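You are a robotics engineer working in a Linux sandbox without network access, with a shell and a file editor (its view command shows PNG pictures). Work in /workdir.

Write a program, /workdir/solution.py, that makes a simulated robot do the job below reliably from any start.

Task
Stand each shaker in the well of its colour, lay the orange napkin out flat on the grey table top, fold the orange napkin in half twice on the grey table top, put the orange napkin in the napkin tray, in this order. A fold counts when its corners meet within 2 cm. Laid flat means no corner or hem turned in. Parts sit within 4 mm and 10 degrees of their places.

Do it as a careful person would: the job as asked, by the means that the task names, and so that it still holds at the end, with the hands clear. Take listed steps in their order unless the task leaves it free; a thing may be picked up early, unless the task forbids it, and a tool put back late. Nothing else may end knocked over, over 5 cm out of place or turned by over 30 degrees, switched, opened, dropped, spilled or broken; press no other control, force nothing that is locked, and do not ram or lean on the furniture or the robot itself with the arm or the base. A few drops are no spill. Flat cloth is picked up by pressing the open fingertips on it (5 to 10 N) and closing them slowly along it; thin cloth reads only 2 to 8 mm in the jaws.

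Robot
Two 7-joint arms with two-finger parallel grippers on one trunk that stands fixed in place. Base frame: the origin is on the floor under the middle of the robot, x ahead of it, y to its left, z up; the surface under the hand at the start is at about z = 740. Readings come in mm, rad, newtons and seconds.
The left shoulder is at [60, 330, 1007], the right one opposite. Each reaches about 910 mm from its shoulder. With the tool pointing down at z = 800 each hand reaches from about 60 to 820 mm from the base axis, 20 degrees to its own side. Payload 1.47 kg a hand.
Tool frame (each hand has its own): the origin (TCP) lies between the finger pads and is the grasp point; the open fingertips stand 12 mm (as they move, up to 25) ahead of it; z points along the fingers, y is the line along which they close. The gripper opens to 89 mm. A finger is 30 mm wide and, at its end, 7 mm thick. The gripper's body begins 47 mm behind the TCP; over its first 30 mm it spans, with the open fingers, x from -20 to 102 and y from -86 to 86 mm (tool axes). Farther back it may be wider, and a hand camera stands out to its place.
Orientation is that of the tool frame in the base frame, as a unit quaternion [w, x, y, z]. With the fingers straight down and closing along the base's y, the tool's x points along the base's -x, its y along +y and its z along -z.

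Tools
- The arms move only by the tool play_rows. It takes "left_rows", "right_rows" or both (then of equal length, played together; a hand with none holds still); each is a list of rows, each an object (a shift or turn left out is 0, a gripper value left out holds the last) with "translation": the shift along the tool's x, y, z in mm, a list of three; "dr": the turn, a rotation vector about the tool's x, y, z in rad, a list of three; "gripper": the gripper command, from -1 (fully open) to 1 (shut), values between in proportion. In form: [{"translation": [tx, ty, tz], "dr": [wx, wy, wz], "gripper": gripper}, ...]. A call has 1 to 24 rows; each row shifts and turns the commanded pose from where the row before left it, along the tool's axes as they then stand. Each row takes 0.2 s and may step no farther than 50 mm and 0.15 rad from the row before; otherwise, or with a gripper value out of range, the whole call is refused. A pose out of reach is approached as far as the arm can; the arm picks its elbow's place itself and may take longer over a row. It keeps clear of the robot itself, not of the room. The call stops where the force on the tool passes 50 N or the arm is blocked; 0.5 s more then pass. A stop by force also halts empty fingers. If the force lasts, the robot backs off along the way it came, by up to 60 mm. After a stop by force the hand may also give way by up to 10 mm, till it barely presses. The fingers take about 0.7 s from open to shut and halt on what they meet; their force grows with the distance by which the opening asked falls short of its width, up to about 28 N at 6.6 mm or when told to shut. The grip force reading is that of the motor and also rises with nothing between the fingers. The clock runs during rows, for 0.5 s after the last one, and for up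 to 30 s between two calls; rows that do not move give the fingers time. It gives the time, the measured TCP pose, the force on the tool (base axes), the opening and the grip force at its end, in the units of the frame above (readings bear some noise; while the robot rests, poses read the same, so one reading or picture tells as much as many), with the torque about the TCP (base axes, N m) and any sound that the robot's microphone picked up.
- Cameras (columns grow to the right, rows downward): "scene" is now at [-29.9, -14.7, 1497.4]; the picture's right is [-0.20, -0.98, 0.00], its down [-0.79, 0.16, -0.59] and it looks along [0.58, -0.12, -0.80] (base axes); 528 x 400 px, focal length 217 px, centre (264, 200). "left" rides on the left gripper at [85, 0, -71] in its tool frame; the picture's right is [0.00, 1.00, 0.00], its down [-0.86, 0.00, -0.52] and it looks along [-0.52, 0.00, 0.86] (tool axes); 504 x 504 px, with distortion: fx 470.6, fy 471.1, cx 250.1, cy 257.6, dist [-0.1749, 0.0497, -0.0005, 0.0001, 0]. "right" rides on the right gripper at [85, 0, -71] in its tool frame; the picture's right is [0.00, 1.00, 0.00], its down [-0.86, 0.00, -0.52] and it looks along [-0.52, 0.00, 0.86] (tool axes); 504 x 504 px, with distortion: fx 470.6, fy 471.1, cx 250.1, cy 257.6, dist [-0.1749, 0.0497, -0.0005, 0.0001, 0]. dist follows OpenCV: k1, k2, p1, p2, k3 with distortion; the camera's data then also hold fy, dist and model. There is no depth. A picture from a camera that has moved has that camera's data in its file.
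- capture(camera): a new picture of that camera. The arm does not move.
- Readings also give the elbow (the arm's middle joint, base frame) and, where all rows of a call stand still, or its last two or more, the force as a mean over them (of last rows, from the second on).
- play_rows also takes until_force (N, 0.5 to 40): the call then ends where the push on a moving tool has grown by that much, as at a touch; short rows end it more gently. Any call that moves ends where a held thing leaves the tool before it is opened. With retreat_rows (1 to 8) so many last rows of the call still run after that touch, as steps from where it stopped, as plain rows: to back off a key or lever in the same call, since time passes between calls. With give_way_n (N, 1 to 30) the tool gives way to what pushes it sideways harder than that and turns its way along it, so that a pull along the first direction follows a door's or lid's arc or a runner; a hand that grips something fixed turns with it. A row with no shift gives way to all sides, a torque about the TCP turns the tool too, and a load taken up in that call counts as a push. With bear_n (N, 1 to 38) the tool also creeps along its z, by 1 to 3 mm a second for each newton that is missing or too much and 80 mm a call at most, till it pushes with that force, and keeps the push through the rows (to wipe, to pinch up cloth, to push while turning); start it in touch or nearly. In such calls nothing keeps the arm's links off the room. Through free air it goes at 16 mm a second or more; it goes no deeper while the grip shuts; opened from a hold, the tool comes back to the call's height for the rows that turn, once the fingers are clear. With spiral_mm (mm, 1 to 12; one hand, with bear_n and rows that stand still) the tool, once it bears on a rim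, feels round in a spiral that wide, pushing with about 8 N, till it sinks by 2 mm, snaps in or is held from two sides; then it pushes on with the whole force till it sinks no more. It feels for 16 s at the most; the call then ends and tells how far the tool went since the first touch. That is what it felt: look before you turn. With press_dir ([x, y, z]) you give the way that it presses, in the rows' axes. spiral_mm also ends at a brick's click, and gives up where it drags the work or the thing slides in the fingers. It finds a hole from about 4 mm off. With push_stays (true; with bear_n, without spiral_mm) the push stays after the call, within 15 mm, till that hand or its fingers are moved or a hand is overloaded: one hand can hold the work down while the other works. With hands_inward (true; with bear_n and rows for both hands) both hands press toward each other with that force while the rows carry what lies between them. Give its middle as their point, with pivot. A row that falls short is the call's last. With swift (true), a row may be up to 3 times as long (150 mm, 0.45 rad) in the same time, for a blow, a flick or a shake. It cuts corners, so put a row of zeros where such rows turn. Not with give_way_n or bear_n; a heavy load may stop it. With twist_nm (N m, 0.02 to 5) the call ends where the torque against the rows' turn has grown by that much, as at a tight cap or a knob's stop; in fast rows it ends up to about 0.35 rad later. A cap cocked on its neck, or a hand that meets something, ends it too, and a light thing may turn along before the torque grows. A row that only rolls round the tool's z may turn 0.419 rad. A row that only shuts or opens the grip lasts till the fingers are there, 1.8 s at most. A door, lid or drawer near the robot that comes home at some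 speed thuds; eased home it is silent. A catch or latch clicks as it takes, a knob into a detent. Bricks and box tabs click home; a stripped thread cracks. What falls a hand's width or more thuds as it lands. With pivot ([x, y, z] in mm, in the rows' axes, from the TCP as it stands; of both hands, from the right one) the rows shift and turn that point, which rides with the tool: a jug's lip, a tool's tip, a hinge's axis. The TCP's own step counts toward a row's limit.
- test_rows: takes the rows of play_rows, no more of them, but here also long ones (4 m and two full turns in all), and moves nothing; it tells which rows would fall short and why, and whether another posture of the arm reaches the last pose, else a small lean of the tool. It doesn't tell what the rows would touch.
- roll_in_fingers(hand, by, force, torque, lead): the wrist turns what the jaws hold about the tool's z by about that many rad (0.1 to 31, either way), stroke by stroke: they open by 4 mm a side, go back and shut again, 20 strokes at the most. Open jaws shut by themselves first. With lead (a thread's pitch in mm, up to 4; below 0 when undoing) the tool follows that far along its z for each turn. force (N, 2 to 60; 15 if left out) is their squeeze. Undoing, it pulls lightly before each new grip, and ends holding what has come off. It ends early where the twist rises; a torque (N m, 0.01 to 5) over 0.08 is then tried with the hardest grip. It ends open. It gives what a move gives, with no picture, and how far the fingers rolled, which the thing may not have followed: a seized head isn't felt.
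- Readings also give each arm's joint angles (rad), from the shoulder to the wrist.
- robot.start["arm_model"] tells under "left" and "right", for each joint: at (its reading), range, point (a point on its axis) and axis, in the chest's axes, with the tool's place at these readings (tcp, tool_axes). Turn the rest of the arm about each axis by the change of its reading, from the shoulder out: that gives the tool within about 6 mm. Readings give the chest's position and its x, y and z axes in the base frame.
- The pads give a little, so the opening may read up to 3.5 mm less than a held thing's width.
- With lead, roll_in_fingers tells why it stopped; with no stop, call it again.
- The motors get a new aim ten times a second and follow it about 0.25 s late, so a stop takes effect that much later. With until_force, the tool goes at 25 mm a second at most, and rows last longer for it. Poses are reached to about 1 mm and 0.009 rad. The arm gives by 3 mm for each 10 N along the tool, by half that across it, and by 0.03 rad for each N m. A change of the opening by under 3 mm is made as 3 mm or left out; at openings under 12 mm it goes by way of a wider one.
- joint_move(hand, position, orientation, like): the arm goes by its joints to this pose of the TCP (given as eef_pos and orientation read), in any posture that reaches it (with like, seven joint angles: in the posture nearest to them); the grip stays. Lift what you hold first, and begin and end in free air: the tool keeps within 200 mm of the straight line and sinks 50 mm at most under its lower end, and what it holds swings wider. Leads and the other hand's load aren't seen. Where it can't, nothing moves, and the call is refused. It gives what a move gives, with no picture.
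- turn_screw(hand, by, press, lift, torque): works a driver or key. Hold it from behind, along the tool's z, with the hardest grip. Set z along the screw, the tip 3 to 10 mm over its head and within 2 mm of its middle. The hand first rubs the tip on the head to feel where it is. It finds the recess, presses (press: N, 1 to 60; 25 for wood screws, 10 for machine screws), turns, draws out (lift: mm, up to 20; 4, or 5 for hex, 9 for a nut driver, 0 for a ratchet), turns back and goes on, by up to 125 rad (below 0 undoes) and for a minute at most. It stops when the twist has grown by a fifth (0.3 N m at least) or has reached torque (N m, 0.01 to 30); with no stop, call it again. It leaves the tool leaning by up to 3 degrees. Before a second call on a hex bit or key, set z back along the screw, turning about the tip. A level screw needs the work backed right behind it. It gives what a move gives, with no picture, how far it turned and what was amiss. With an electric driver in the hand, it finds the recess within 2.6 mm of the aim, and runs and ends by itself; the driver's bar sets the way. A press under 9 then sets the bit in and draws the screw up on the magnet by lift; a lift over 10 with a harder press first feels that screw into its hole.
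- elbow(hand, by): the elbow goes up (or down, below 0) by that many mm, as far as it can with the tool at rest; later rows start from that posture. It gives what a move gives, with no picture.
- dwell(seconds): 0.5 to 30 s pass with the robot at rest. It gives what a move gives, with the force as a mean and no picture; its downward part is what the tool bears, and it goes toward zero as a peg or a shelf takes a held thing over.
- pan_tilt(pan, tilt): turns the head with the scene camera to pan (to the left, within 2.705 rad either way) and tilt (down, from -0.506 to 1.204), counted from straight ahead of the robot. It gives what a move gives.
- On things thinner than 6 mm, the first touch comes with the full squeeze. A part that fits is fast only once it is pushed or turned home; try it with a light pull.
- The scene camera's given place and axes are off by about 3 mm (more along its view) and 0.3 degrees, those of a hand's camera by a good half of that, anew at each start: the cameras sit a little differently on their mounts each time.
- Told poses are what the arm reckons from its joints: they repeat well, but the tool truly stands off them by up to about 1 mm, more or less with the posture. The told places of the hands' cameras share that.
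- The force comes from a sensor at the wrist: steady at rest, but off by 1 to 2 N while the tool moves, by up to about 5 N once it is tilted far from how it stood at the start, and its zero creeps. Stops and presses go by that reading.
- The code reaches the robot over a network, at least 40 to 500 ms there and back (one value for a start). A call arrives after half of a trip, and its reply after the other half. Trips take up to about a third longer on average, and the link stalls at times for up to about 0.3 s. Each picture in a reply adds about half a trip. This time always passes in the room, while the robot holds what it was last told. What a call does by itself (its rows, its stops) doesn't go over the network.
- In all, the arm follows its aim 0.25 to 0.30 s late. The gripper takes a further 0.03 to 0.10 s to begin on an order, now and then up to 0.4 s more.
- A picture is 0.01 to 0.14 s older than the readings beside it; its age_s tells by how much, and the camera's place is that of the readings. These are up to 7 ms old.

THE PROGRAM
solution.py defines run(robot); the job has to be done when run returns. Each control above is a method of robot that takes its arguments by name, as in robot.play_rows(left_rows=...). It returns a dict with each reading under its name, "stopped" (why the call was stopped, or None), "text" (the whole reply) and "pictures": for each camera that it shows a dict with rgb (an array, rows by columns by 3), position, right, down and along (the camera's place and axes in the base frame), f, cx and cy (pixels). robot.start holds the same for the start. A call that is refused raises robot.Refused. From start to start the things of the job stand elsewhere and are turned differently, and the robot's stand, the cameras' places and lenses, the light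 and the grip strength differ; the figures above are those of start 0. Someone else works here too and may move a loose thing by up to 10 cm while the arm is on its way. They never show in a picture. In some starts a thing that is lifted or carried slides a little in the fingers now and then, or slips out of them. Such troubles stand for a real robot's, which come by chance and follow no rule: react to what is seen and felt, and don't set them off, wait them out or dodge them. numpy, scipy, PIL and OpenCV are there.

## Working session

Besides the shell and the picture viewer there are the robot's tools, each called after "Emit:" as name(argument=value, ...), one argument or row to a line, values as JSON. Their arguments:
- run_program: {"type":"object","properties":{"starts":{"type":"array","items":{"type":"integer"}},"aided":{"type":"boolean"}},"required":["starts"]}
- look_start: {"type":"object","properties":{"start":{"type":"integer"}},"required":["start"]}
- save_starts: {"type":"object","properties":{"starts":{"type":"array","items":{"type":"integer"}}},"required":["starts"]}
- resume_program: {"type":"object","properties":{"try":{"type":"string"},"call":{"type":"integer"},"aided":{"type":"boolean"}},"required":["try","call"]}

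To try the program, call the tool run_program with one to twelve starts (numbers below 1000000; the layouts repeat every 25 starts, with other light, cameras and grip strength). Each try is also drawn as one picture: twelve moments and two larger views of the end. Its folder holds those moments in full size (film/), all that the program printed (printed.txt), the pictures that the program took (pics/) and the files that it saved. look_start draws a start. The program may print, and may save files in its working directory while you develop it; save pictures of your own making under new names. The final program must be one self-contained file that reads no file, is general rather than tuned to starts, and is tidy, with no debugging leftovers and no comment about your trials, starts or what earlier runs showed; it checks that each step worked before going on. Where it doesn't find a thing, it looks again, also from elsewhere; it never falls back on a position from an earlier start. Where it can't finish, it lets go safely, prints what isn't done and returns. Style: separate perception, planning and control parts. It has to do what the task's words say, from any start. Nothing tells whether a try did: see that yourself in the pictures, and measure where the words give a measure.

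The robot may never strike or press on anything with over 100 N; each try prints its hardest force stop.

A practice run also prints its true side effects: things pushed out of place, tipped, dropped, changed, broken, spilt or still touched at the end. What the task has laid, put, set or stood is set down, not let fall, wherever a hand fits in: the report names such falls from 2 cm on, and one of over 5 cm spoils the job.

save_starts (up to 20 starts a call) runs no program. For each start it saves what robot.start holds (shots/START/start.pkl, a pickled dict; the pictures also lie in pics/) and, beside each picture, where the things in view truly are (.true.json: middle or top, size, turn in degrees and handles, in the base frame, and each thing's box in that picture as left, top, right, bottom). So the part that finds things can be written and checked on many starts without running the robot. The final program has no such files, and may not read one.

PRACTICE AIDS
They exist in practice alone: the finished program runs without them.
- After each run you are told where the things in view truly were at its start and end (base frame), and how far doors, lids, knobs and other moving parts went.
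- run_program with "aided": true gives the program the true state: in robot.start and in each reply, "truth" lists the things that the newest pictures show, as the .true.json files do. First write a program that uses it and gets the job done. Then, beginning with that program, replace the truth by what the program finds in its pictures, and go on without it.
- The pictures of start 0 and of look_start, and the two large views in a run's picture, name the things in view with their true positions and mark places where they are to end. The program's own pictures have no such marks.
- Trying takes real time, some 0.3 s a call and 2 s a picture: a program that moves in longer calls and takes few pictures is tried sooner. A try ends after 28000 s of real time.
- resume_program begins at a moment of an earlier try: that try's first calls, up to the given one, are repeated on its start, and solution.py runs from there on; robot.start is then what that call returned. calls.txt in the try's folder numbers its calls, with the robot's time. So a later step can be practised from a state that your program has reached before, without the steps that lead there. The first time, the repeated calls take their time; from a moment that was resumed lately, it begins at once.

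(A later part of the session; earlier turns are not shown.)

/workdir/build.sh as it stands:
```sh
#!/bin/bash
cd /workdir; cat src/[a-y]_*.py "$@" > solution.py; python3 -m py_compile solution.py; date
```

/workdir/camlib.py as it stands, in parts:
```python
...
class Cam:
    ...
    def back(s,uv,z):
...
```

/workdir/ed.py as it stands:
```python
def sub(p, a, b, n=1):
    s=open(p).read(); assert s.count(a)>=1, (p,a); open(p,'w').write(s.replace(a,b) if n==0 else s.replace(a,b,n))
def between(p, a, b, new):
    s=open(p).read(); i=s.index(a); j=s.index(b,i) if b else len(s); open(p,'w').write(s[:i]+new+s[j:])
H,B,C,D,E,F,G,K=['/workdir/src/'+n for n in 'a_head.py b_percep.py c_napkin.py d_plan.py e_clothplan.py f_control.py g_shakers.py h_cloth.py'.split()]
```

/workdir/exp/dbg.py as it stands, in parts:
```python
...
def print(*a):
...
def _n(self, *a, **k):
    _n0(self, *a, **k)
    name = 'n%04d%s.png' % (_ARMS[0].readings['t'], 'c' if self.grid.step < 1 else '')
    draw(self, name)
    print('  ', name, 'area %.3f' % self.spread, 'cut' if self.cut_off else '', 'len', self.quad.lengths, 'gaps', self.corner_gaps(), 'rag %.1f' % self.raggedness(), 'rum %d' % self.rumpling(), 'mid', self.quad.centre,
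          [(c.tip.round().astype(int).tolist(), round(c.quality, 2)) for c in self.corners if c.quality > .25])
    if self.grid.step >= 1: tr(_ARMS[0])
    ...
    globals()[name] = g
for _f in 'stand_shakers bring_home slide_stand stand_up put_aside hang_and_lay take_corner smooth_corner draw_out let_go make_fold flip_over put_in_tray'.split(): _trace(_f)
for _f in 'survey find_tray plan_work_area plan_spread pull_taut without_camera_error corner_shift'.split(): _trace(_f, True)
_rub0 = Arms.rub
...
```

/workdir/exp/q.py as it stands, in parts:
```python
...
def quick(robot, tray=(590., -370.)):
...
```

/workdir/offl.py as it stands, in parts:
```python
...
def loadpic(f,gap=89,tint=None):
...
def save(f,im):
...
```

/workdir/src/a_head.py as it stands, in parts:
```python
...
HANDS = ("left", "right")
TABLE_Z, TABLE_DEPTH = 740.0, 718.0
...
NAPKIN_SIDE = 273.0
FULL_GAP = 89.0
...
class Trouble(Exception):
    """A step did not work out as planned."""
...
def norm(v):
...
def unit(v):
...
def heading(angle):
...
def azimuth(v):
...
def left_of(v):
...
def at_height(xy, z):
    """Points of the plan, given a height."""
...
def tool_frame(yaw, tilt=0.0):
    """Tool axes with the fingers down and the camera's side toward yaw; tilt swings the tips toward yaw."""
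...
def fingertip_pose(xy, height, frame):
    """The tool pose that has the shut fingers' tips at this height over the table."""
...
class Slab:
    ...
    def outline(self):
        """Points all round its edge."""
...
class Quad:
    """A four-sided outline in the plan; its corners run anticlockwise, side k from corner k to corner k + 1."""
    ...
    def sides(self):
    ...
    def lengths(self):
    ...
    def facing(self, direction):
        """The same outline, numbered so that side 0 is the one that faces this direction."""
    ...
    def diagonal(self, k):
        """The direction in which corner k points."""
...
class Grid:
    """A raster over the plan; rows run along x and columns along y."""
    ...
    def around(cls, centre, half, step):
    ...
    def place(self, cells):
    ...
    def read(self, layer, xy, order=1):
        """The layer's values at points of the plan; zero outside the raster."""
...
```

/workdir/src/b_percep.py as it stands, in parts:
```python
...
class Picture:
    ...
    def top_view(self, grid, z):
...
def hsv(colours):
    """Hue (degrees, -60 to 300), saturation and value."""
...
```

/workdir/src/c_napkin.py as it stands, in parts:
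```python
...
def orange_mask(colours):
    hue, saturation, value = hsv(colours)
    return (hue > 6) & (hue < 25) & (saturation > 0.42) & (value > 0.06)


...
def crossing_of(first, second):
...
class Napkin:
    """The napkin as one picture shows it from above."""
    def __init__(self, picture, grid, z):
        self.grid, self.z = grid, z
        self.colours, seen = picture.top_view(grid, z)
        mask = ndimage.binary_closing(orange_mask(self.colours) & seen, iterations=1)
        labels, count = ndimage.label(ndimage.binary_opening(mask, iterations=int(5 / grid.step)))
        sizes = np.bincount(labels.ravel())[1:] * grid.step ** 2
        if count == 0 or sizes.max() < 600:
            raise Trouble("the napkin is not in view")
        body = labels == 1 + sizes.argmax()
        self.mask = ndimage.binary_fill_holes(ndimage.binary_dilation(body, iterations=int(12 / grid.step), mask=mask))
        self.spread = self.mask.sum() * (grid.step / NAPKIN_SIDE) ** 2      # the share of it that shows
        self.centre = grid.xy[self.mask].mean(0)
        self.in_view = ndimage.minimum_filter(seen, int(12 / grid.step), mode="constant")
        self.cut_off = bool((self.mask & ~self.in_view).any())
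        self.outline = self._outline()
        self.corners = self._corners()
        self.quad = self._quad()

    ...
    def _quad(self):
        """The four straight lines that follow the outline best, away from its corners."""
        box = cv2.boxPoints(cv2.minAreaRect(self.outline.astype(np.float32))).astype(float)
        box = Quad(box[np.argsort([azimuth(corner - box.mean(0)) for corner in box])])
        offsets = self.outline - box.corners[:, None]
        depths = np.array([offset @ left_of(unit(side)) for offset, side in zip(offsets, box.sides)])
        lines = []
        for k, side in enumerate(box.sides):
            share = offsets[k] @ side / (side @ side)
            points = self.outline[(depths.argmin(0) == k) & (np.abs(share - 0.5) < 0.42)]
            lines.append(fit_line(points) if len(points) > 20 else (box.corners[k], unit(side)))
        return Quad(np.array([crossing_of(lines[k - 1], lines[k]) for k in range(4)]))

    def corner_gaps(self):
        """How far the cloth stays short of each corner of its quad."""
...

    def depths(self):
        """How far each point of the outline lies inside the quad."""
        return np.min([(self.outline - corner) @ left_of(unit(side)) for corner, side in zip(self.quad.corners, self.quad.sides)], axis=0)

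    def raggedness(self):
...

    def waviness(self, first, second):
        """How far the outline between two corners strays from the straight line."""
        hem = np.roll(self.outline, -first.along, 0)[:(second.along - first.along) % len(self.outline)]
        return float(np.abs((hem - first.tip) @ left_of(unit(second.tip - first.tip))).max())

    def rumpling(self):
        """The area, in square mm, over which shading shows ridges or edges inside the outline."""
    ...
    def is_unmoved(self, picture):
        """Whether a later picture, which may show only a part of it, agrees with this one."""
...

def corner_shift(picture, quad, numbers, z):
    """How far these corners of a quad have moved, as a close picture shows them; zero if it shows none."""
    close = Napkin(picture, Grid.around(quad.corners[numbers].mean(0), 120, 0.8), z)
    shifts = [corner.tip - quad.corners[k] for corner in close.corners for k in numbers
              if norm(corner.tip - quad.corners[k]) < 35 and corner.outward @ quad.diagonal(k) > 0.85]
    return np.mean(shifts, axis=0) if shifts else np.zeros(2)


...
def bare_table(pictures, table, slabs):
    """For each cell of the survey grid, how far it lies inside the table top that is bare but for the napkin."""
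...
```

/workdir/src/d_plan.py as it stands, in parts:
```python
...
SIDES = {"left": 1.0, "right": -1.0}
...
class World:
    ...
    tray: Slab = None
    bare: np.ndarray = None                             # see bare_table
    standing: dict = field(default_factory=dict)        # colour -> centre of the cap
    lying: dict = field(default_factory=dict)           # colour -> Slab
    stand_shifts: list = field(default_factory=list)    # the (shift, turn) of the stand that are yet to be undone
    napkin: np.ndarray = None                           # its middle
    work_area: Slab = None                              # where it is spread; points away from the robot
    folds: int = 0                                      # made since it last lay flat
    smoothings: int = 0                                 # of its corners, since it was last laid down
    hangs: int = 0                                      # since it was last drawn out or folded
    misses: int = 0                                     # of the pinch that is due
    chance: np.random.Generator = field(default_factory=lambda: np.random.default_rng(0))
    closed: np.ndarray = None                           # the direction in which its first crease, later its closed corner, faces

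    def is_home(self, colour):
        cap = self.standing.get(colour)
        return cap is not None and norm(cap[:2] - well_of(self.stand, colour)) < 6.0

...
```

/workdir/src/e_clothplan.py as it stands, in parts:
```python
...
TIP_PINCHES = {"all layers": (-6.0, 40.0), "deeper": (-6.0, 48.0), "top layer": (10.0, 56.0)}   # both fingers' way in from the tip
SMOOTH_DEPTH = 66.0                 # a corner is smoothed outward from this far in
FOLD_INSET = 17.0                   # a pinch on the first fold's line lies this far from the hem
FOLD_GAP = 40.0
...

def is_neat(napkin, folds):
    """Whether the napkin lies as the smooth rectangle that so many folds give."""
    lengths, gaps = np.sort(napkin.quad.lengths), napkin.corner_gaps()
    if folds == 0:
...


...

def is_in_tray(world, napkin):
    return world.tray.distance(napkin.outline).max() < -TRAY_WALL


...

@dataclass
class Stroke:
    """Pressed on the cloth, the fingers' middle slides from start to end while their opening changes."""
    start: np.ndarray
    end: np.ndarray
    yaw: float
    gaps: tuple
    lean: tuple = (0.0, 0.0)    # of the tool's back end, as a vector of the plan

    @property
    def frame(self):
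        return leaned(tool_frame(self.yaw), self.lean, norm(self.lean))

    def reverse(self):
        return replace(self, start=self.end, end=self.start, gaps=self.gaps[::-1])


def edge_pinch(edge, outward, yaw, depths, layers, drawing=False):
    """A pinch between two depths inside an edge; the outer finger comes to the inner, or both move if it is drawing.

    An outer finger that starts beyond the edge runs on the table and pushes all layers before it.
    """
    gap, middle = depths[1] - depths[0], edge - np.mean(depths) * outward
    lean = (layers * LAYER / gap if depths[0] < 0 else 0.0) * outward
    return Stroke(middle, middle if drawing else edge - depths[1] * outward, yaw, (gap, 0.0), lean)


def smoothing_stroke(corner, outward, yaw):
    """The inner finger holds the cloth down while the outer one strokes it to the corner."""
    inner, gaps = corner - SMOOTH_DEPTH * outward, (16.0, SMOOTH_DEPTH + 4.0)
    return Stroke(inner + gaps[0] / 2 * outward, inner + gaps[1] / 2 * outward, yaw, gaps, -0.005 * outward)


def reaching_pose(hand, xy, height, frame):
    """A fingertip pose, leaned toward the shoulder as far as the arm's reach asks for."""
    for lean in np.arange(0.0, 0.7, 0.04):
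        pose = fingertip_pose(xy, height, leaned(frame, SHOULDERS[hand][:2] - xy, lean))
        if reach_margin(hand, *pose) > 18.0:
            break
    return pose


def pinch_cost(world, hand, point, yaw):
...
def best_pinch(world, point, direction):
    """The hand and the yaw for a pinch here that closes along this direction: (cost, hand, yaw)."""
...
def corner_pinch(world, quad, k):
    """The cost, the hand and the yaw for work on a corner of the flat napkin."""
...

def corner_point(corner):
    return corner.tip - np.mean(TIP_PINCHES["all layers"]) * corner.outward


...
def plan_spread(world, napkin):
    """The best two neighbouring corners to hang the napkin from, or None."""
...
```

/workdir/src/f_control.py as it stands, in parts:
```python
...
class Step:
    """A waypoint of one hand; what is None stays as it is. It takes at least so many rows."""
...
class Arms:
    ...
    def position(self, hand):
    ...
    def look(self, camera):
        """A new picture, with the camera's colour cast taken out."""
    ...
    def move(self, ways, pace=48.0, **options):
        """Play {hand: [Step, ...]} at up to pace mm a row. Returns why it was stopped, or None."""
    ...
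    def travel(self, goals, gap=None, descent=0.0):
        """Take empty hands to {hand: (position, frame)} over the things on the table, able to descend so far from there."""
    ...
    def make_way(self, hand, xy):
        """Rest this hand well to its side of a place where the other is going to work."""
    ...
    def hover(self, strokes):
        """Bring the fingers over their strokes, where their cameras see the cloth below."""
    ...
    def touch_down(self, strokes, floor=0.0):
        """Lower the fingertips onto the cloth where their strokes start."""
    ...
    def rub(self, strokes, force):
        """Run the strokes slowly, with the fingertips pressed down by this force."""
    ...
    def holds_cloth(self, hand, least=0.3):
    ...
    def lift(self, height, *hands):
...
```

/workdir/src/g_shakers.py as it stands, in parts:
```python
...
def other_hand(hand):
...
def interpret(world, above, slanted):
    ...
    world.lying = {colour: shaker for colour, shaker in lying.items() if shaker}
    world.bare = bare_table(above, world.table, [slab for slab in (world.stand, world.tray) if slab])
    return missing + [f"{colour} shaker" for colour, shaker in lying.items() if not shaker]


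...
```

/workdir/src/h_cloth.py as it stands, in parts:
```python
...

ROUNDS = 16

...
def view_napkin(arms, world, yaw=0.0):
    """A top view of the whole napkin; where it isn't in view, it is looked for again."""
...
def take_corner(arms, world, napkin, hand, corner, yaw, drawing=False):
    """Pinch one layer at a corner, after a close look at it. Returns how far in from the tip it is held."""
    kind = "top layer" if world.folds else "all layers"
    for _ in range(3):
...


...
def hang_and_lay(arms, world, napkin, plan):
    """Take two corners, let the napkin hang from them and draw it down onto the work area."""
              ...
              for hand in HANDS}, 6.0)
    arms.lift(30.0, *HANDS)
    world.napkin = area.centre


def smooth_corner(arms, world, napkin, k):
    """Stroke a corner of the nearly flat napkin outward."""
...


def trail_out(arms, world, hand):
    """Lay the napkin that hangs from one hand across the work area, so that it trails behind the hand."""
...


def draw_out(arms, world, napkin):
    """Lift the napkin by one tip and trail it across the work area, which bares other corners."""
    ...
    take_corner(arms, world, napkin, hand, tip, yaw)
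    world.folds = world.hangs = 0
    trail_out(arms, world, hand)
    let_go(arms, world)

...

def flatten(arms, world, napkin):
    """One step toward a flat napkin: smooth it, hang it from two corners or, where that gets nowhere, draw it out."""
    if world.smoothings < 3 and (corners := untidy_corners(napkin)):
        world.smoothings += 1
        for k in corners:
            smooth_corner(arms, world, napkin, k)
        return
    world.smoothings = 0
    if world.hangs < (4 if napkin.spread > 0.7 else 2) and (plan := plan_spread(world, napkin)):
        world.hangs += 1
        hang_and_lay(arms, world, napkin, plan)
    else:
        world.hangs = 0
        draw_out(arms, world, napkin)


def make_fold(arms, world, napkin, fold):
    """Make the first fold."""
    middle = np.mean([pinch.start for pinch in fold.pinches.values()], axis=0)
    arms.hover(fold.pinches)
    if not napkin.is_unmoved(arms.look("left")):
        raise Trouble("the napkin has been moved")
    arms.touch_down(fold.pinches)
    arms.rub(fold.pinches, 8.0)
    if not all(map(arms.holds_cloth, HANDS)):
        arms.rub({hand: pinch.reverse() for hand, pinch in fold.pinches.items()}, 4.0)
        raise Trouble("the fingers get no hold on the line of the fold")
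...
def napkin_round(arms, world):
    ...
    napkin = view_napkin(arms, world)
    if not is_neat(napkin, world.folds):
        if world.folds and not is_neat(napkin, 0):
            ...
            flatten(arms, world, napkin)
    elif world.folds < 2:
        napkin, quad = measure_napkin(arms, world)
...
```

View /workdir/m0.png

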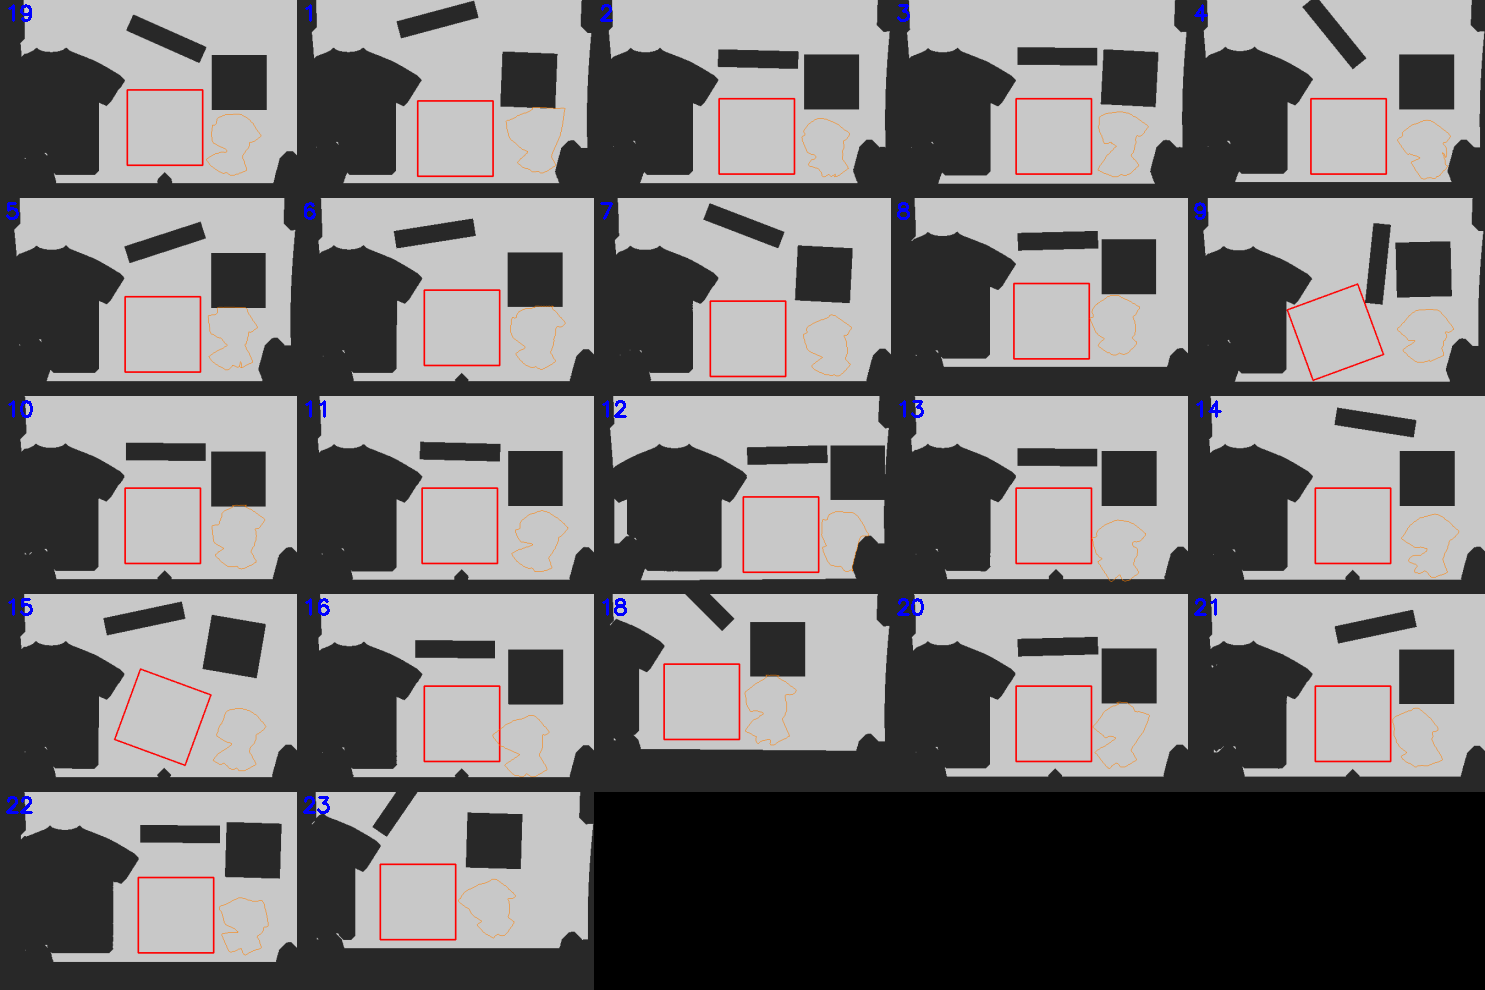

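```bash
cd /workdir; python3 - <<'E'
from ed import *
sub(G,"world.bare = bare_table(above, world.table,","world.bare = bare_table(above + [slanted], world.table,")
# perception
sub(C,"""    hue, saturation, value = hsv(colours)
    return (hue > 6) & (hue < 25) & (saturation > 0.42) & (value > 0.06)
""","""    \"\"\"Where a top view shows the napkin's colour; wood in its shadow is only a few degrees of hue away.\"\"\"
    hue, saturation, value = hsv(colours)
    mask = (hue > 6) & (hue < 25) & (saturation > 0.42) & (value > 0.06)
    body = ndimage.binary_erosion(mask, iterations=6)
    return mask & (hue < np.median(hue[body]) + 3.6) if body.any() else mask
""")
sub(C,"        self.grid, self.z = grid, z\n","        self.grid, self.z, self.eye = grid, z, picture.place\n")
between(C,"    def depths(self):","    def waviness(",'''    def dents(self):
        """How far the hems stray from the quad in the quarter round each corner, the corner itself left out."""
        depths = np.min([(self.outline - corner) @ left_of(unit(side)) for corner, side in zip(self.quad.corners, self.quad.sides)], axis=0)
        distances = np.linalg.norm(self.outline - self.quad.corners[:, None], axis=-1)
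        return np.array([np.abs(depths[(distances.argmin(0) == k) & (distances[k] > 30.0)]).max(initial=0.0) for k in range(4)])

''')
sub(C,"        return Quad(np.array([crossing_of(lines[k - 1], lines[k]) for k in range(4)]))","        return Quad(np.array([crossing_of(lines[k - 1], lines[k]) for k in range(4)])).facing(heading(math.pi))")
sub(C,"""follow the outline best, away from its corners.""","""follow the outline best, away from its corners; side 0 faces the robot.""")
sub(C,"def corner_shift(",'''def corner_flaws(views, quad):
    """How far each corner of a quad is turned in and how high it stands, by its shift between two slanted views."""
    diagonals = np.array([quad.diagonal(k) for k in range(4)])
    gaps, slants = [], []
    for view in views:
        corners = view.quad.facing(-left_of(quad.sides[0])).corners
        gaps.append((corners * diagonals).sum(1) - (view.outline @ diagonals.T).max(0))
        slants.append(((corners - view.eye[:2]) * diagonals).sum(1) / (view.eye[2] - TABLE_Z))
    heights = np.maximum((gaps[1] - gaps[0]) / (slants[0] - slants[1]), 0.0)
    return np.mean(gaps + heights * slants, axis=0), heights


def hem_crossing(picture, quad, k, z):
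    """Where the two hems at a corner of a quad would meet, as a close picture shows them."""
    close = Napkin(picture, Grid.around(quad.corners[k], 130, 1.0), z)
    offsets = close.outline[close.grid.read(close.in_view, close.outline, order=0) > 0] - quad.corners[k]
    lines = []
    for way in (unit(quad.sides[k]), -unit(quad.sides[k - 1])):
        along, across = offsets @ way, offsets @ left_of(way)
        hem = (along > 40.0) & (along < 115.0) & (np.abs(across) < 28.0)
        if hem.sum() < 20:
            raise Trouble("the napkin has been moved")
        lines.append((quad.corners[k] + np.median(across[hem]) * left_of(way), way))
    return crossing_of(*lines)


def corner_shift(''')
# planning
sub(D,"    smoothings: int = 0                                 # of its corners, since it was last laid down\n","    touch_ups: list = field(default_factory=list)       # made since it was last laid down\n")
sub(E,"SMOOTH_DEPTH = 66.0                 # a corner is smoothed outward from this far in\n","""FLAT_GAPS = (6.0, 7.5, 9.5, 9.5)    # by how much a corner may stay short, after so many strokes
FLAT_HEIGHT = 10.0                  # and how high it may stand
BEND_WAY = ((28, 28), (55, 50), (90, 52), (120, 30), (128, 4))   # of a tip that is bent back: depth and height
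""")
between(E,"def is_neat(","def is_in_tray(",'''def is_spread(napkin):
    """Whether the napkin lies open, but for flaws at its corners."""
    return napkin.quad.lengths.min() > 0.9 * NAPKIN_SIDE and napkin.spread > 0.9 and napkin.corner_gaps().max() < 32.0


def wavy_corners(napkin, slack):
    """For each corner of the open napkin, whether a hem near it is dented or gathered by more than the slack."""
    gathered = napkin.quad.lengths < NAPKIN_SIDE - 1.5 * slack
    return (napkin.dents() > slack) | gathered | np.roll(gathered, 1)


def is_folded(napkin, folds):
    """Whether the napkin lies as the smooth rectangle that so many folds give."""
    wanted = NAPKIN_SIDE * np.array([0.5, 0.5, 1 / folds, 1 / folds])
    return (np.abs(np.sort(napkin.quad.lengths) - wanted).max() < 11.0 and napkin.corner_gaps().max() < 14.0
            and napkin.dents().max() < 12.0 and napkin.rumpling() < (600.0, 3500.0)[folds - 1])


''')
between(E,"def smoothing_stroke(","def reaching_pose(",'''def smoothing_stroke(corner, outward, yaw, depth):
    """The inner finger holds the cloth down at this depth while the outer one strokes it to the corner."""
    inner, gaps = corner - depth * outward, (12.0, depth + 2.0)
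    return Stroke(inner + gaps[0] / 2 * outward, inner + gaps[1] / 2 * outward, yaw, gaps, -0.02 * outward)


''')
sub(E,"def corner_point(",'''@dataclass
class TouchUp:
    """Work on one corner of the open napkin: a stroke from so deep or, with no depth, bending the tip back."""
    corner: int
    depth: float = None


def plan_touch_ups(world, napkin, gaps, heights):
    """What is due at the corners that are turned in, curled up or wavy; None if one of them does not yield."""
    due = []
    for k, (gap, height, wavy) in enumerate(zip(gaps, heights, wavy_corners(napkin, 6.5))):
        strokes = sum(done.corner == k and done.depth is not None for done in world.touch_ups)
        bends = sum(done.corner == k and done.depth is None for done in world.touch_ups)
        if height > FLAT_HEIGHT + 2.0 * bends and gap < 16.0 and bends < 2:
            due.append(TouchUp(k))
        elif gap > FLAT_GAPS[min(strokes, 3)]:
            if strokes > 2:
                return None
            due.append(TouchUp(k, float(np.clip(2.0 * gap + 22.0, 46.0, 84.0))))
        elif wavy and not strokes:
            due.append(TouchUp(k, 80.0))
    return due


def plan_slide(world, napkin):
    """A hand and its stroke that draw the napkin toward the work area by its leading edge, or None."""
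    shift = world.work_area.centre - napkin.centre
    shift, offsets = shift * min(1.0, 110.0 / norm(shift)), napkin.outline - napkin.centre
    lead = offsets @ unit(shift) - 0.4 * np.abs(offsets @ left_of(unit(shift)))
    start = napkin.outline[lead.argmax()] - 18.0 * unit(offsets[lead.argmax()])
    cost, hand, yaw = best_pinch(world, start, shift)
    if cost + pinch_cost(world, hand, start + shift, yaw) == math.inf:
        return None
    return hand, Stroke(start, start + shift, yaw, (0.0, 0.0))


def corner_point(''')
# steps
sub(K,"ROUNDS = 16","ROUNDS = 40")
sub(K,'''    kind = "top layer" if world.folds else "all layers"''','''    kind = "top layer" if world.folds or napkin.spread > 0.8 else "all layers"''')
between(K,"def smooth_corner(","def trail_out(",'''def inspect_corners(arms, napkin):
    """How far each corner of the open napkin is turned in and how high it stands, as seen from both sides."""
    across = -unit(napkin.quad.sides[0])
    arms.travel({hand: (at_height(napkin.centre + SIDES[hand] * 165.0 * across, TABLE_Z + 350.0), tool_frame(azimuth(SIDES[hand] * across)))
                 for hand in HANDS}, FULL_GAP)
    views = [Napkin(arms.look(hand), napkin.grid, napkin.z) for hand in HANDS]
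    if any(view.cut_off or norm(view.centre - napkin.centre) > 12.0 for view in views):
        raise Trouble("the napkin has been moved")
    return corner_flaws(views, napkin.quad)


def bend_back(arms, hand, corner, outward, yaw):
    """Take a tip that curls up and turn it inward like a page: held upright, it is thereby bent the other way."""
    def at(depth, height, **options):
        return Step(*fingertip_pose(corner - depth * outward, height, tool_frame(yaw)), **options)

    arms.move({hand: [at(20, 30, gap=48.0), at(20, 4, rows=3), Step(gap=10.0, rows=2), Step(gap=0.0), Step()]})
    if arms.holds_cloth(hand):
        way = [at(*point) for point in BEND_WAY] + [Step(rows=4)] + [at(*point) for point in BEND_WAY[3:0:-1]]
        arms.move({hand: way + [at(40, 44)]}, pace=14.0)
    arms.move({hand: [Step(gap=16.0), at(0, 45), at(-5, 70)]}, pace=14.0)


def touch_up(arms, world, napkin, job):
    """Stroke a corner of the open napkin outward or bend it back, after a close look at it."""
    k, quad = job.corner, napkin.quad
    cost, hand, yaw = corner_pinch(world, quad, k)
    if cost < math.inf:
        arms.make_way(other_hand(hand), quad.corners[k])
        arms.hover({hand: smoothing_stroke(quad.corners[k], quad.diagonal(k), yaw, 46.0)})
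        corner = hem_crossing(arms.look(hand), quad, k, napkin.z)
        if job.depth is None:
            bend_back(arms, hand, corner, quad.diagonal(k), yaw)
        else:
            stroke = {hand: smoothing_stroke(corner, quad.diagonal(k), yaw, job.depth)}
            arms.touch_down(stroke)
            arms.rub(stroke, 8.0)
            arms.lift(25.0, hand)
    world.touch_ups.append(job)


def slide_napkin(arms, world, napkin, hand, stroke):
    """Press the shut fingers on the napkin's leading edge and draw it along."""
    arms.make_way(other_hand(hand), min(stroke.start, stroke.end, key=lambda xy: SIDES[hand] * xy[1]))
    arms.hover({hand: stroke})
    if not napkin.is_unmoved(arms.look(hand)):
        raise Trouble("the napkin has been moved")
    arms.touch_down({hand: stroke}, 15.0)
    arms.rub({hand: stroke}, 6.0)
    arms.lift(25.0, hand)
    world.napkin = world.napkin + stroke.end - stroke.start


''')
sub(K,"""    arms.lift(30.0, *HANDS)
    world.napkin = area.centre
""","""    arms.lift(30.0, *HANDS)
    world.napkin, world.touch_ups = area.centre, []
""")
sub(K,"""    world.folds = world.hangs = 0
""","""    world.folds, world.hangs, world.touch_ups = 0, 0, []
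""")
between(K,"def flatten(","def make_fold(",'''def flatten(arms, world, napkin):
    """Take one step toward a flat napkin in the work area. Returns whether it lay so already."""
    offset = norm(napkin.centre - world.work_area.centre)
    if is_spread(napkin):
        jobs = plan_touch_ups(world, napkin, *inspect_corners(arms, napkin))
        cramped = any(corner_pinch(world, napkin.quad, job.corner)[0] == math.inf for job in jobs or [])
        if jobs is not None and offset > (8.0 if cramped else 40.0) and (slide := plan_slide(world, napkin)):
            slide_napkin(arms, world, napkin, *slide)
            return False
        for job in jobs or []:
            touch_up(arms, world, napkin, job)
        if jobs:
            return False
        if jobs is not None and not wavy_corners(napkin, 8.0 + min(world.hangs, 3)).any():
            return True
    if world.hangs < (5 if napkin.spread > 0.7 else 3) and (plan := plan_spread(world, napkin)):
        world.hangs += 1
        hang_and_lay(arms, world, napkin, plan)
    elif offset > 100.0 and (slide := plan_slide(world, napkin)):
        slide_napkin(arms, world, napkin, *slide)
    else:
        draw_out(arms, world, napkin)
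    return False


''')
between(K,"    if not is_neat(napkin, world.folds):","    elif world.folds < 2:",'''    if is_spread(napkin):
        world.folds = 0
    if world.folds and not is_folded(napkin, world.folds):
        draw_out(arms, world, napkin)
    elif not world.folds and not flatten(arms, world, napkin):
        pass
''')
sub('exp/dbg.py',"'rag %.1f' % self.raggedness()","'dents', self.dents()")
sub('exp/dbg.py',"take_corner smooth_corner draw_out","take_corner touch_up bend_back slide_napkin draw_out")
sub('exp/dbg.py',"without_camera_error corner_shift'","without_camera_error corner_shift corner_flaws plan_touch_ups hem_crossing'")
E
cat > exp/e70.py <<'E'
def run(robot):
    arms, world = quick(robot)
    world.folds = 0
    try:
        for _ in range(5):
            napkin = view_napkin(arms, world)
            if flatten(arms, world, napkin) or world.hangs: break
        print('FLAT')
        napkin = view_napkin(arms, world)
        # make an under-tuck at the near right corner
        k = 1; corner, outward = napkin.quad.corners[k], napkin.quad.diagonal(k)
        cost, hand, yaw = corner_pinch(world, napkin.quad, k)
        s = {hand: edge_pinch(corner, outward, yaw, (-6, 46), 1)}
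        arms.hover(s); arms.touch_down(s); arms.rub(s, 8.0); arms.lift(4.0, hand)
        arms.move({hand: [Step(arms.position(hand) + at_height(40 * outward, 0))]}, pace=10.0)
        arms.move({hand: [Step(gap=14.0), Step(arms.position(hand) + at_height(25 * outward, 25))]}, pace=10.0)
        arms.lift(30.0, hand)
        napkin = view_napkin(arms, world)
        gaps, heights = inspect_corners(arms, napkin)
        corner = napkin.quad.corners[k]
        a = corner - (gaps[k] + 9) * outward
        s = {hand: Stroke(a, a - 50 * outward, yaw, (0, 0))}
        arms.make_way(other_hand(hand), corner)
        arms.hover(s); arms.touch_down(s); arms.rub(s, 6.0); arms.lift(30.0, hand)
        napkin = view_napkin(arms, world)
    except Exception as t:
        print('TROUBLE', traceback.format_exc()[-700:])
E
./build.sh exp/dbg.py exp/q.py exp/e70.py
```

```text
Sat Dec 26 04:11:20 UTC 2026
```

Emit:
resume_program(
  try="057_start13",
  call=126,
  aided=true,
)

```text
start 13: the program ran to its end; ended at 356 s after 77 calls; force stops 0; side effects: none; picture: runs/063_start13/film.png
truly, at the start (base frame, mm): cruet stand middle [666.0, -106.0, 751.0], turned -89.0 degrees; paprika shaker middle [597.0, -65.0, 772.0], turned 80.0 degrees; garlic shaker middle [850.0, -23.0, 772.0], turned -172.0 degrees; parsley shaker middle [552.0, -5.0, 772.0], turned -111.0 degrees; pepper shaker middle [538.0, -84.0, 772.0], turned 167.0 degrees; sea salt shaker middle [530.0, -156.0, 772.0], turned -71.0 degrees; orange napkin middle [321.0, -336.0, 754.0], its own corners [[287.0, -253.0, 741.0], [248.0, -407.0, 743.0], [388.0, -432.0, 741.0], [374.0, -232.0, 741.0]], 41% lying open; grey table top top [580.0, 175.0, 740.0], turned 90.0 degrees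; napkin tray top [590.0, -370.0, 745.0], turned -90.0 degrees; teal t-shirt middle [491.0, 310.0, 742.0], its own corners (two of the hem, then the upper outer ends) [[259.0, 144.0, 742.0], [259.0, 477.0, 742.0], [606.0, 563.0, 743.0], [606.0, 58.0, 743.0]], the middle of its top edge [694.0, 310.0, 742.0], 100% lying open; napkin tray middle [590.0, -370.0, 752.0], turned -90.0 degrees
truly, at the end (base frame, mm): cruet stand middle [666.0, -106.0, 751.0], turned -89.0 degrees; paprika shaker middle [665.0, 6.0, 780.0], turned 84.0 degrees; garlic shaker middle [665.0, -50.0, 780.0], turned -108.0 degrees; parsley shaker middle [666.0, -106.0, 780.0], turned -74.0 degrees; pepper shaker middle [667.0, -163.0, 780.0], turned -168.0 degrees; sea salt shaker middle [667.0, -217.0, 780.0], turned -21.0 degrees; orange napkin middle [369.0, -110.0, 742.0], its own corners [[229.0, 20.0, 741.0], [255.0, -212.0, 741.0], [505.0, -248.0, 741.0], [500.0, 22.0, 746.0]], 92% lying open; grey table top top [580.0, 175.0, 740.0], turned 90.0 degrees; napkin tray top [590.0, -370.0, 745.0], turned -90.0 degrees; teal t-shirt middle [491.0, 310.0, 742.0], its own corners (two of the hem, then the upper outer ends) [[259.0, 144.0, 742.0], [259.0, 477.0, 742.0], [606.0, 563.0, 743.0], [606.0, 58.0, 743.0]], the middle of its top edge [694.0, 310.0, 742.0], 100% lying open
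```

```bash
cd /workdir; sed 's/array//g; s/, */,/g; s/  */ /g' runs/063_start13/log.txt | sed -E 's/ mid \[.*//' | cut -c1-190; python3 mont.py m0.png 4 1 $(ls runs/063_start13/n*.png | tail -12)
```

```text
 214.5 n0214.png area 0.982 len [273.5 273.6 269.7 265.4] gaps [10. 5.5 3.1 13.5] dents [3.1 1.7 1.2 1.7] rum 0
 214.5 TRUTH [[252,33,741],[259,-231,750],[526,-225,741],[499,30,763]] 0.98 763.0 sides [264,267,257,248] diag 376 355
 218.4 n0218.png area 0.981 len [274.5 273.2 268.7 265.8] gaps [10.4 3.6 3.2 18.5] dents [2.9 5.6 1.2 1.5] rum 0
 218.4 TRUTH [[252,33,741],[259,-231,750],[526,-225,741],[499,30,763]] 0.98 763.0 sides [264,267,257,248] diag 376 355
 218.4 n0218.png area 0.979 len [271.7 273.5 268.7 264.4] gaps [9.7 5.7 3. 7.2] dents [5.9 3.6 1.8 3.3] rum 1
 218.4 TRUTH [[252,33,741],[259,-231,750],[526,-225,741],[499,30,763]] 0.98 763.0 sides [264,267,257,248] diag 376 355
 218.4 = corner_flaws (([ 9.5,5.8,2.9,17.4]),([ 0. ,6.1,0. ,14.4]))
 218.4 = plan_touch_ups [TouchUp(corner=0,depth=46.0),TouchUp(corner=3,depth=56.724988475069495)]
 218.4 > touch_up call 5 []
 227.1 n0227.png area 0.207 cut len [125.8 106.8 130.7 139.1] gaps [10. 0.2 15.9 13.9] dents [5.1 5.7 3.7 2.1] rum 0
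 227.1 TRUTH [[252,33,741],[259,-231,750],[526,-225,741],[499,30,763]] 0.98 763.0 sides [264,267,257,248] diag 376 355
 227.1 = hem_crossing [248.8 43.5]
 234.0 rub ('r',(12.0,48.0),([266.2,28.9,764.7]),48.8,([ 1. ,-1.9,9.1]))
 235.1 > touch_up call 12 []
 241.7 n0241.png area 0.205 cut len [109.3 134.5 133.4 126.2] gaps [ 0.5 16. 12.7 19.3] dents [3.1 3.5 1.8 2. ] rum 0
 241.7 TRUTH [[248,38,741],[258,-230,750],[526,-226,741],[499,30,763]] 0.98 763.0 sides [268,268,258,252] diag 383 355
 241.7 = hem_crossing [515.9 43.1]
 249.0 rub ('l',(12.0,58.724988475069495),([497.7,20.9,760.1]),60.1,([-0.9,-0.8,7.2]))
 253.3 n0253.png area 0.993 len [271.9 271.9 272.4 268.2] gaps [5.1 3.6 2.9 0.5] dents [1.5 1.9 1. 1.1] rum 0
 253.3 TRUTH [[251,43,741],[261,-222,750],[530,-223,741],[519,46,759]] 0.98 759.0 sides [265,269,270,269] diag 385 372
 257.1 n0257.png area 0.910 len [237.9 270.2 238.8 269.1] gaps [5.6 1.2 0.7 8.3] dents [ 2.7 39.8 34. 1.5] rum 0
 257.1 TRUTH [[251,43,741],[261,-222,750],[530,-223,741],[519,46,759]] 0.98 759.0 sides [265,269,270,269] diag 385 372
 257.1 n0257.png area 0.989 len [270.3 272.1 271.7 267.5] gaps [4.8 5. 3.1 1.4] dents [1.5 2. 1.2 1.2] rum 0
 257.1 TRUTH [[251,43,741],[261,-222,750],[530,-223,741],[519,46,759]] 0.98 759.0 sides [265,269,270,269] diag 385 372
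 257.1 = corner_flaws (([2.8,6. ,3.8,8.7]),([ 0. ,39.3,18.2,17.7]))
 257.1 = plan_touch_ups [TouchUp(corner=1,depth=None),TouchUp(corner=2,depth=None),TouchUp(corner=3,depth=None)]
 257.1 > touch_up call 24 []
 263.6 n0263.png area 0.211 cut len [132.2 135.4 129.6 109.4] gaps [ 0.9 5.9 13.2 16.9] dents [3.5 3.1 3.4 5.2] rum 0
 263.6 TRUTH [[251,43,741],[261,-222,750],[530,-223,741],[519,46,759]] 0.98 759.0 sides [265,269,270,269] diag 385 372
 263.6 = hem_crossing [ 258.1 -223.7]
 263.6 > bend_back call 27 ['right',-0.7731412288387824]
 276.3 > touch_up call 31 []
 279.8 n0279.png area 0.206 cut len [102.7 130.4 140. 126.3] gaps [15.7 0.3 7.1 10.9] dents [5.1 5.8 4.9 3.7] rum 0
 279.8 TRUTH [[251,43,741],[258,-224,741],[530,-223,741],[519,46,759]] 0.98 759.0 sides [267,272,270,269] diag 385 376
 279.8 = hem_crossing [ 529.5 -221.3]
 279.8 > bend_back call 33 ['right',0.7898669245706234]
 285.9 > touch_up call 35 []
 292.4 n0292.png area 0.209 cut len [113. 130.6 132.2 128.2] gaps [ 0.8 17.4 11.6 6.4] dents [3.3 4.6 1.8 1.7] rum 0
 292.4 TRUTH [[251,43,741],[258,-224,741],[530,-223,741],[519,46,759]] 0.98 759.0 sides [267,272,270,269] diag 385 376
 292.4 = hem_crossing [523.9 48.7]
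 292.4 > bend_back call 38 ['left',-0.7731412288387823]
 308.8 n0308.png area 0.993 len [271.5 271.2 272.6 269.4] gaps [4.8 2.2 2.4 2.3] dents [1.6 1.5 1.3 1.1] rum 0
 308.8 TRUTH [[251,43,741],[258,-224,741],[530,-223,741],[524,49,746]] 0.98 747.0 sides [267,272,272,273] diag 385 381
 312.7 n0312.png area 0.996 len [272.9 271.4 272.8 269.5] gaps [5.7 3.3 2.7 4.5] dents [2.3 3.8 1.3 1. ] rum 0
 312.7 TRUTH [[251,43,741],[258,-224,741],[530,-223,741],[524,49,746]] 0.98 747.0 sides [267,272,272,273] diag 385 381
 312.7 n0312.png area 0.989 len [269.9 271.6 272.3 268.2] gaps [4.3 2. 2.4 0.7] dents [1.6 1.9 1.1 1.3] rum 0
 312.7 TRUTH [[251,43,741],[258,-224,741],[530,-223,741],[524,49,746]] 0.98 747.0 sides [267,272,272,273] diag 385 381
 312.7 = corner_flaws (([2.5,2.6,2.5,4. ]),([0.,0.,0.,4.]))
 312.7 = plan_touch_ups []
 312.7 FLAT
 316.9 n0316.png area 0.993 len [271.5 271.6 273. 269. ] gaps [4.7 2.6 2.5 2.3] dents [1.7 2. 1. 1.1] rum 0
 316.9 TRUTH [[251,43,741],[258,-224,741],[530,-223,741],[524,49,746]] 0.98 747.0 sides [267,272,272,273] diag 385 381
 327.0 rub ('r',(52,0.0),([ 291.6,-188. ,765.4]),2.3,([-3. ,-1.7,16.1]))
 334.7 n0334.png area 0.989 len [274.1 275.2 270.2 267.3] gaps [ 4.2 21.1 2.6 1.6] dents [1.4 7.7 1.1 1.2] rum 0
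 334.7 TRUTH [[229,21,741],[246,-238,741],[505,-247,741],[500,22,746]] 0.98 752.0 sides [260,259,269,271] diag 385 364
 338.5 n0338.png area 0.996 len [276.9 275.6 269.5 267.7] gaps [ 4.4 18.5 2.2 3.6] dents [2.3 5.6 1.3 0.8] rum 0
 338.5 TRUTH [[229,21,741],[246,-238,741],[505,-247,741],[500,22,746]] 0.98 752.0 sides [260,259,269,271] diag 385 364
 338.5 n0338.png area 0.983 len [270. 275.3 271.4 266.4] gaps [ 3.6 19.3 3.6 0.2] dents [1. 9.3 1.7 1.3] rum 0
 338.5 TRUTH [[229,21,741],[246,-238,741],[505,-247,741],[500,22,746]] 0.98 752.0 sides [260,259,269,271] diag 385 364
 338.5 = corner_flaws (([ 2.3,18.8,3.7,3.1]),([0. ,0.7,1.9,3.9]))
 352.0 rub ('r',(0,0),([ 284.6,-190.9,765.7]),0.0,([0.6,0. ,2.1]))
 355.8 n0355.png area 0.925 len [256.3 244.2 279.8 278.7] gaps [10.5 16.5 10.3 1.9] dents [ 9.3 13.9 5.8 1.1] rum 916
 355.8 TRUTH [[229,20,741],[255,-212,741],[505,-248,741],[500,22,746]] 0.92 759.0 sides [233,253,270,271] diag 385 339
```

View /workdir/m0.png

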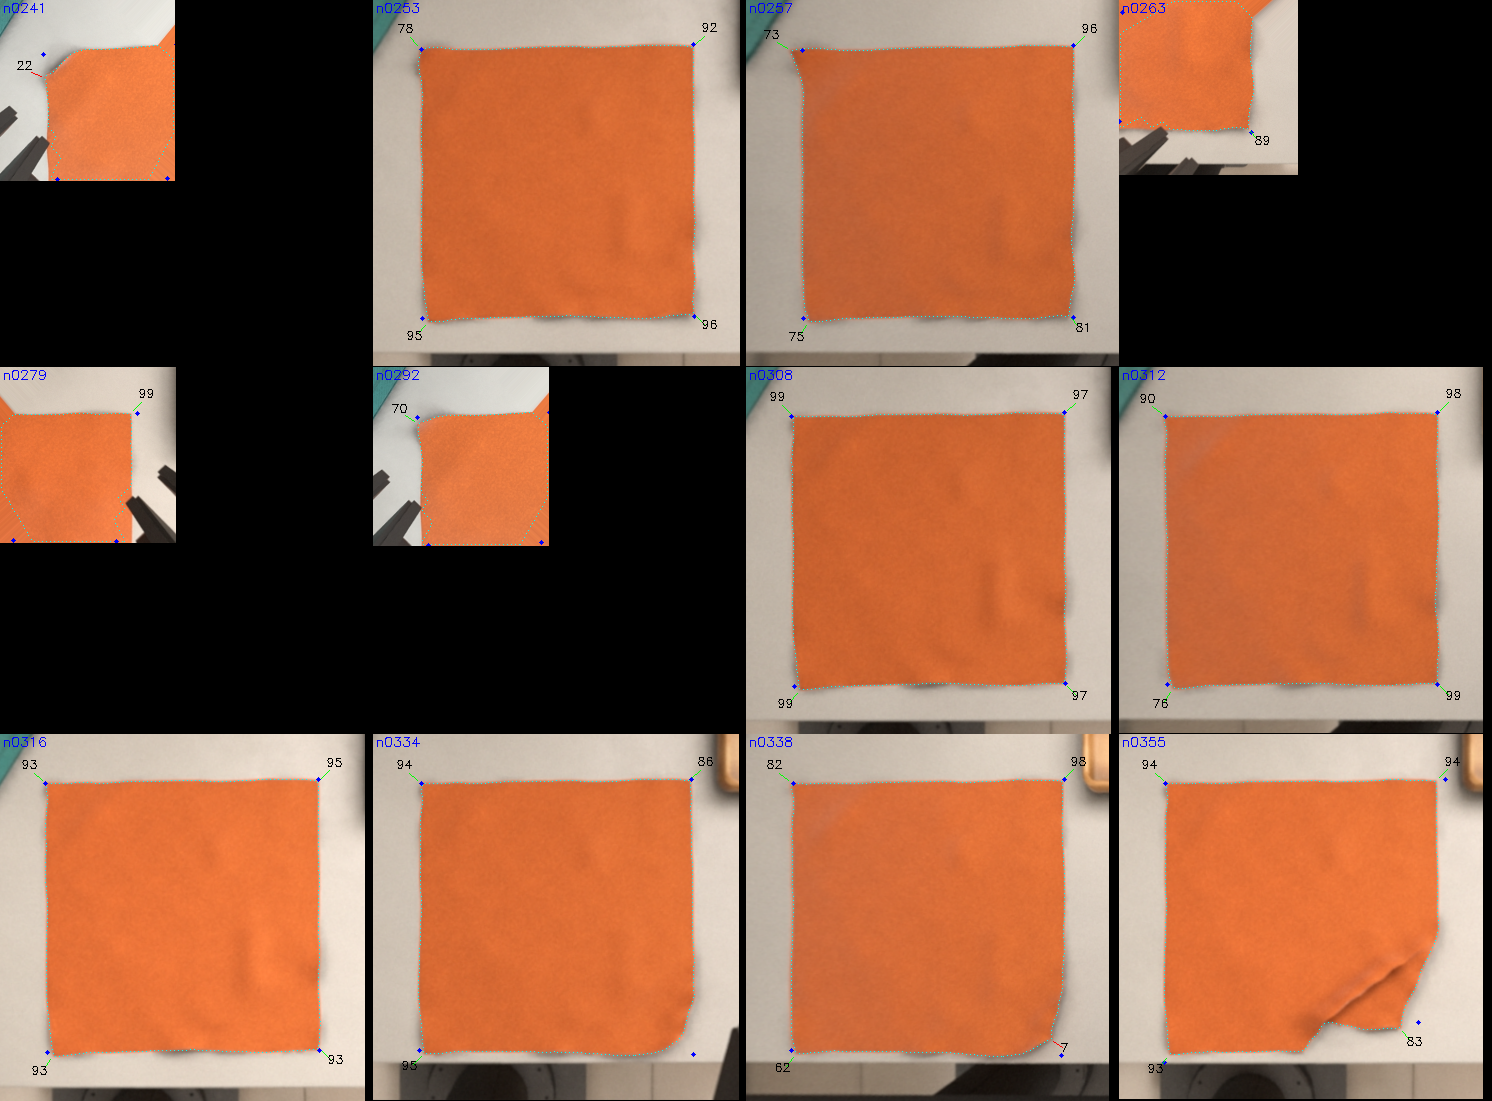

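```bash
cd /workdir; ls runs/063_start13/pics/*.png | tr '\n' ' '; python3 - <<'E'
from offl import *
fs=sorted(glob.glob('runs/063_start13/pics/*_left.png'))
ims=[]
for f in fs:
    p=loadpic(f,tint=np.ones(3))
    if abs(p.place[2]-1161)<15:
        g=Grid.around((390,-90),200,1.0); c,seen=p.top_view(g,741.5); m=orange_mask(c); h,s,v=hsv(c)
        ims.append(np.vstack([c,np.dstack([m,m&seen,seen]),cv2.applyColorMap(np.clip((h-12)*16,0,255).astype(np.uint8),cv2.COLORMAP_JET)[...,::-1]/255.])); print(f,np.median(h[m]))
save('m0.png',np.hstack(ims))
E
```

```text
runs/063_start13/pics/158_right.png runs/063_start13/pics/161_left.png runs/063_start13/pics/162_right.png runs/063_start13/pics/166_right.png runs/063_start13/pics/175_left.png runs/063_start13/pics/182_right.png runs/063_start13/pics/185_left.png runs/063_start13/pics/186_right.png runs/063_start13/pics/190_right.png runs/063_start13/pics/198_right.png runs/063_start13/pics/205_left.png runs/063_start13/pics/212_right.png runs/063_start13/pics/214_left.png runs/063_start13/pics/215_right.png runs/063_start13/pics/217_right.png runs/063_start13/pics/229_right.png runs/063_start13/pics/231_left.png runs/063_start13/pics/232_right.png runs/063_start13/pics/242_right.png runs/063_start13/pics/161_left.png 20.602966
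runs/063_start13/pics/185_left.png 22.167507
runs/063_start13/pics/214_left.png 20.38913
runs/063_start13/pics/231_left.png 20.49442
```

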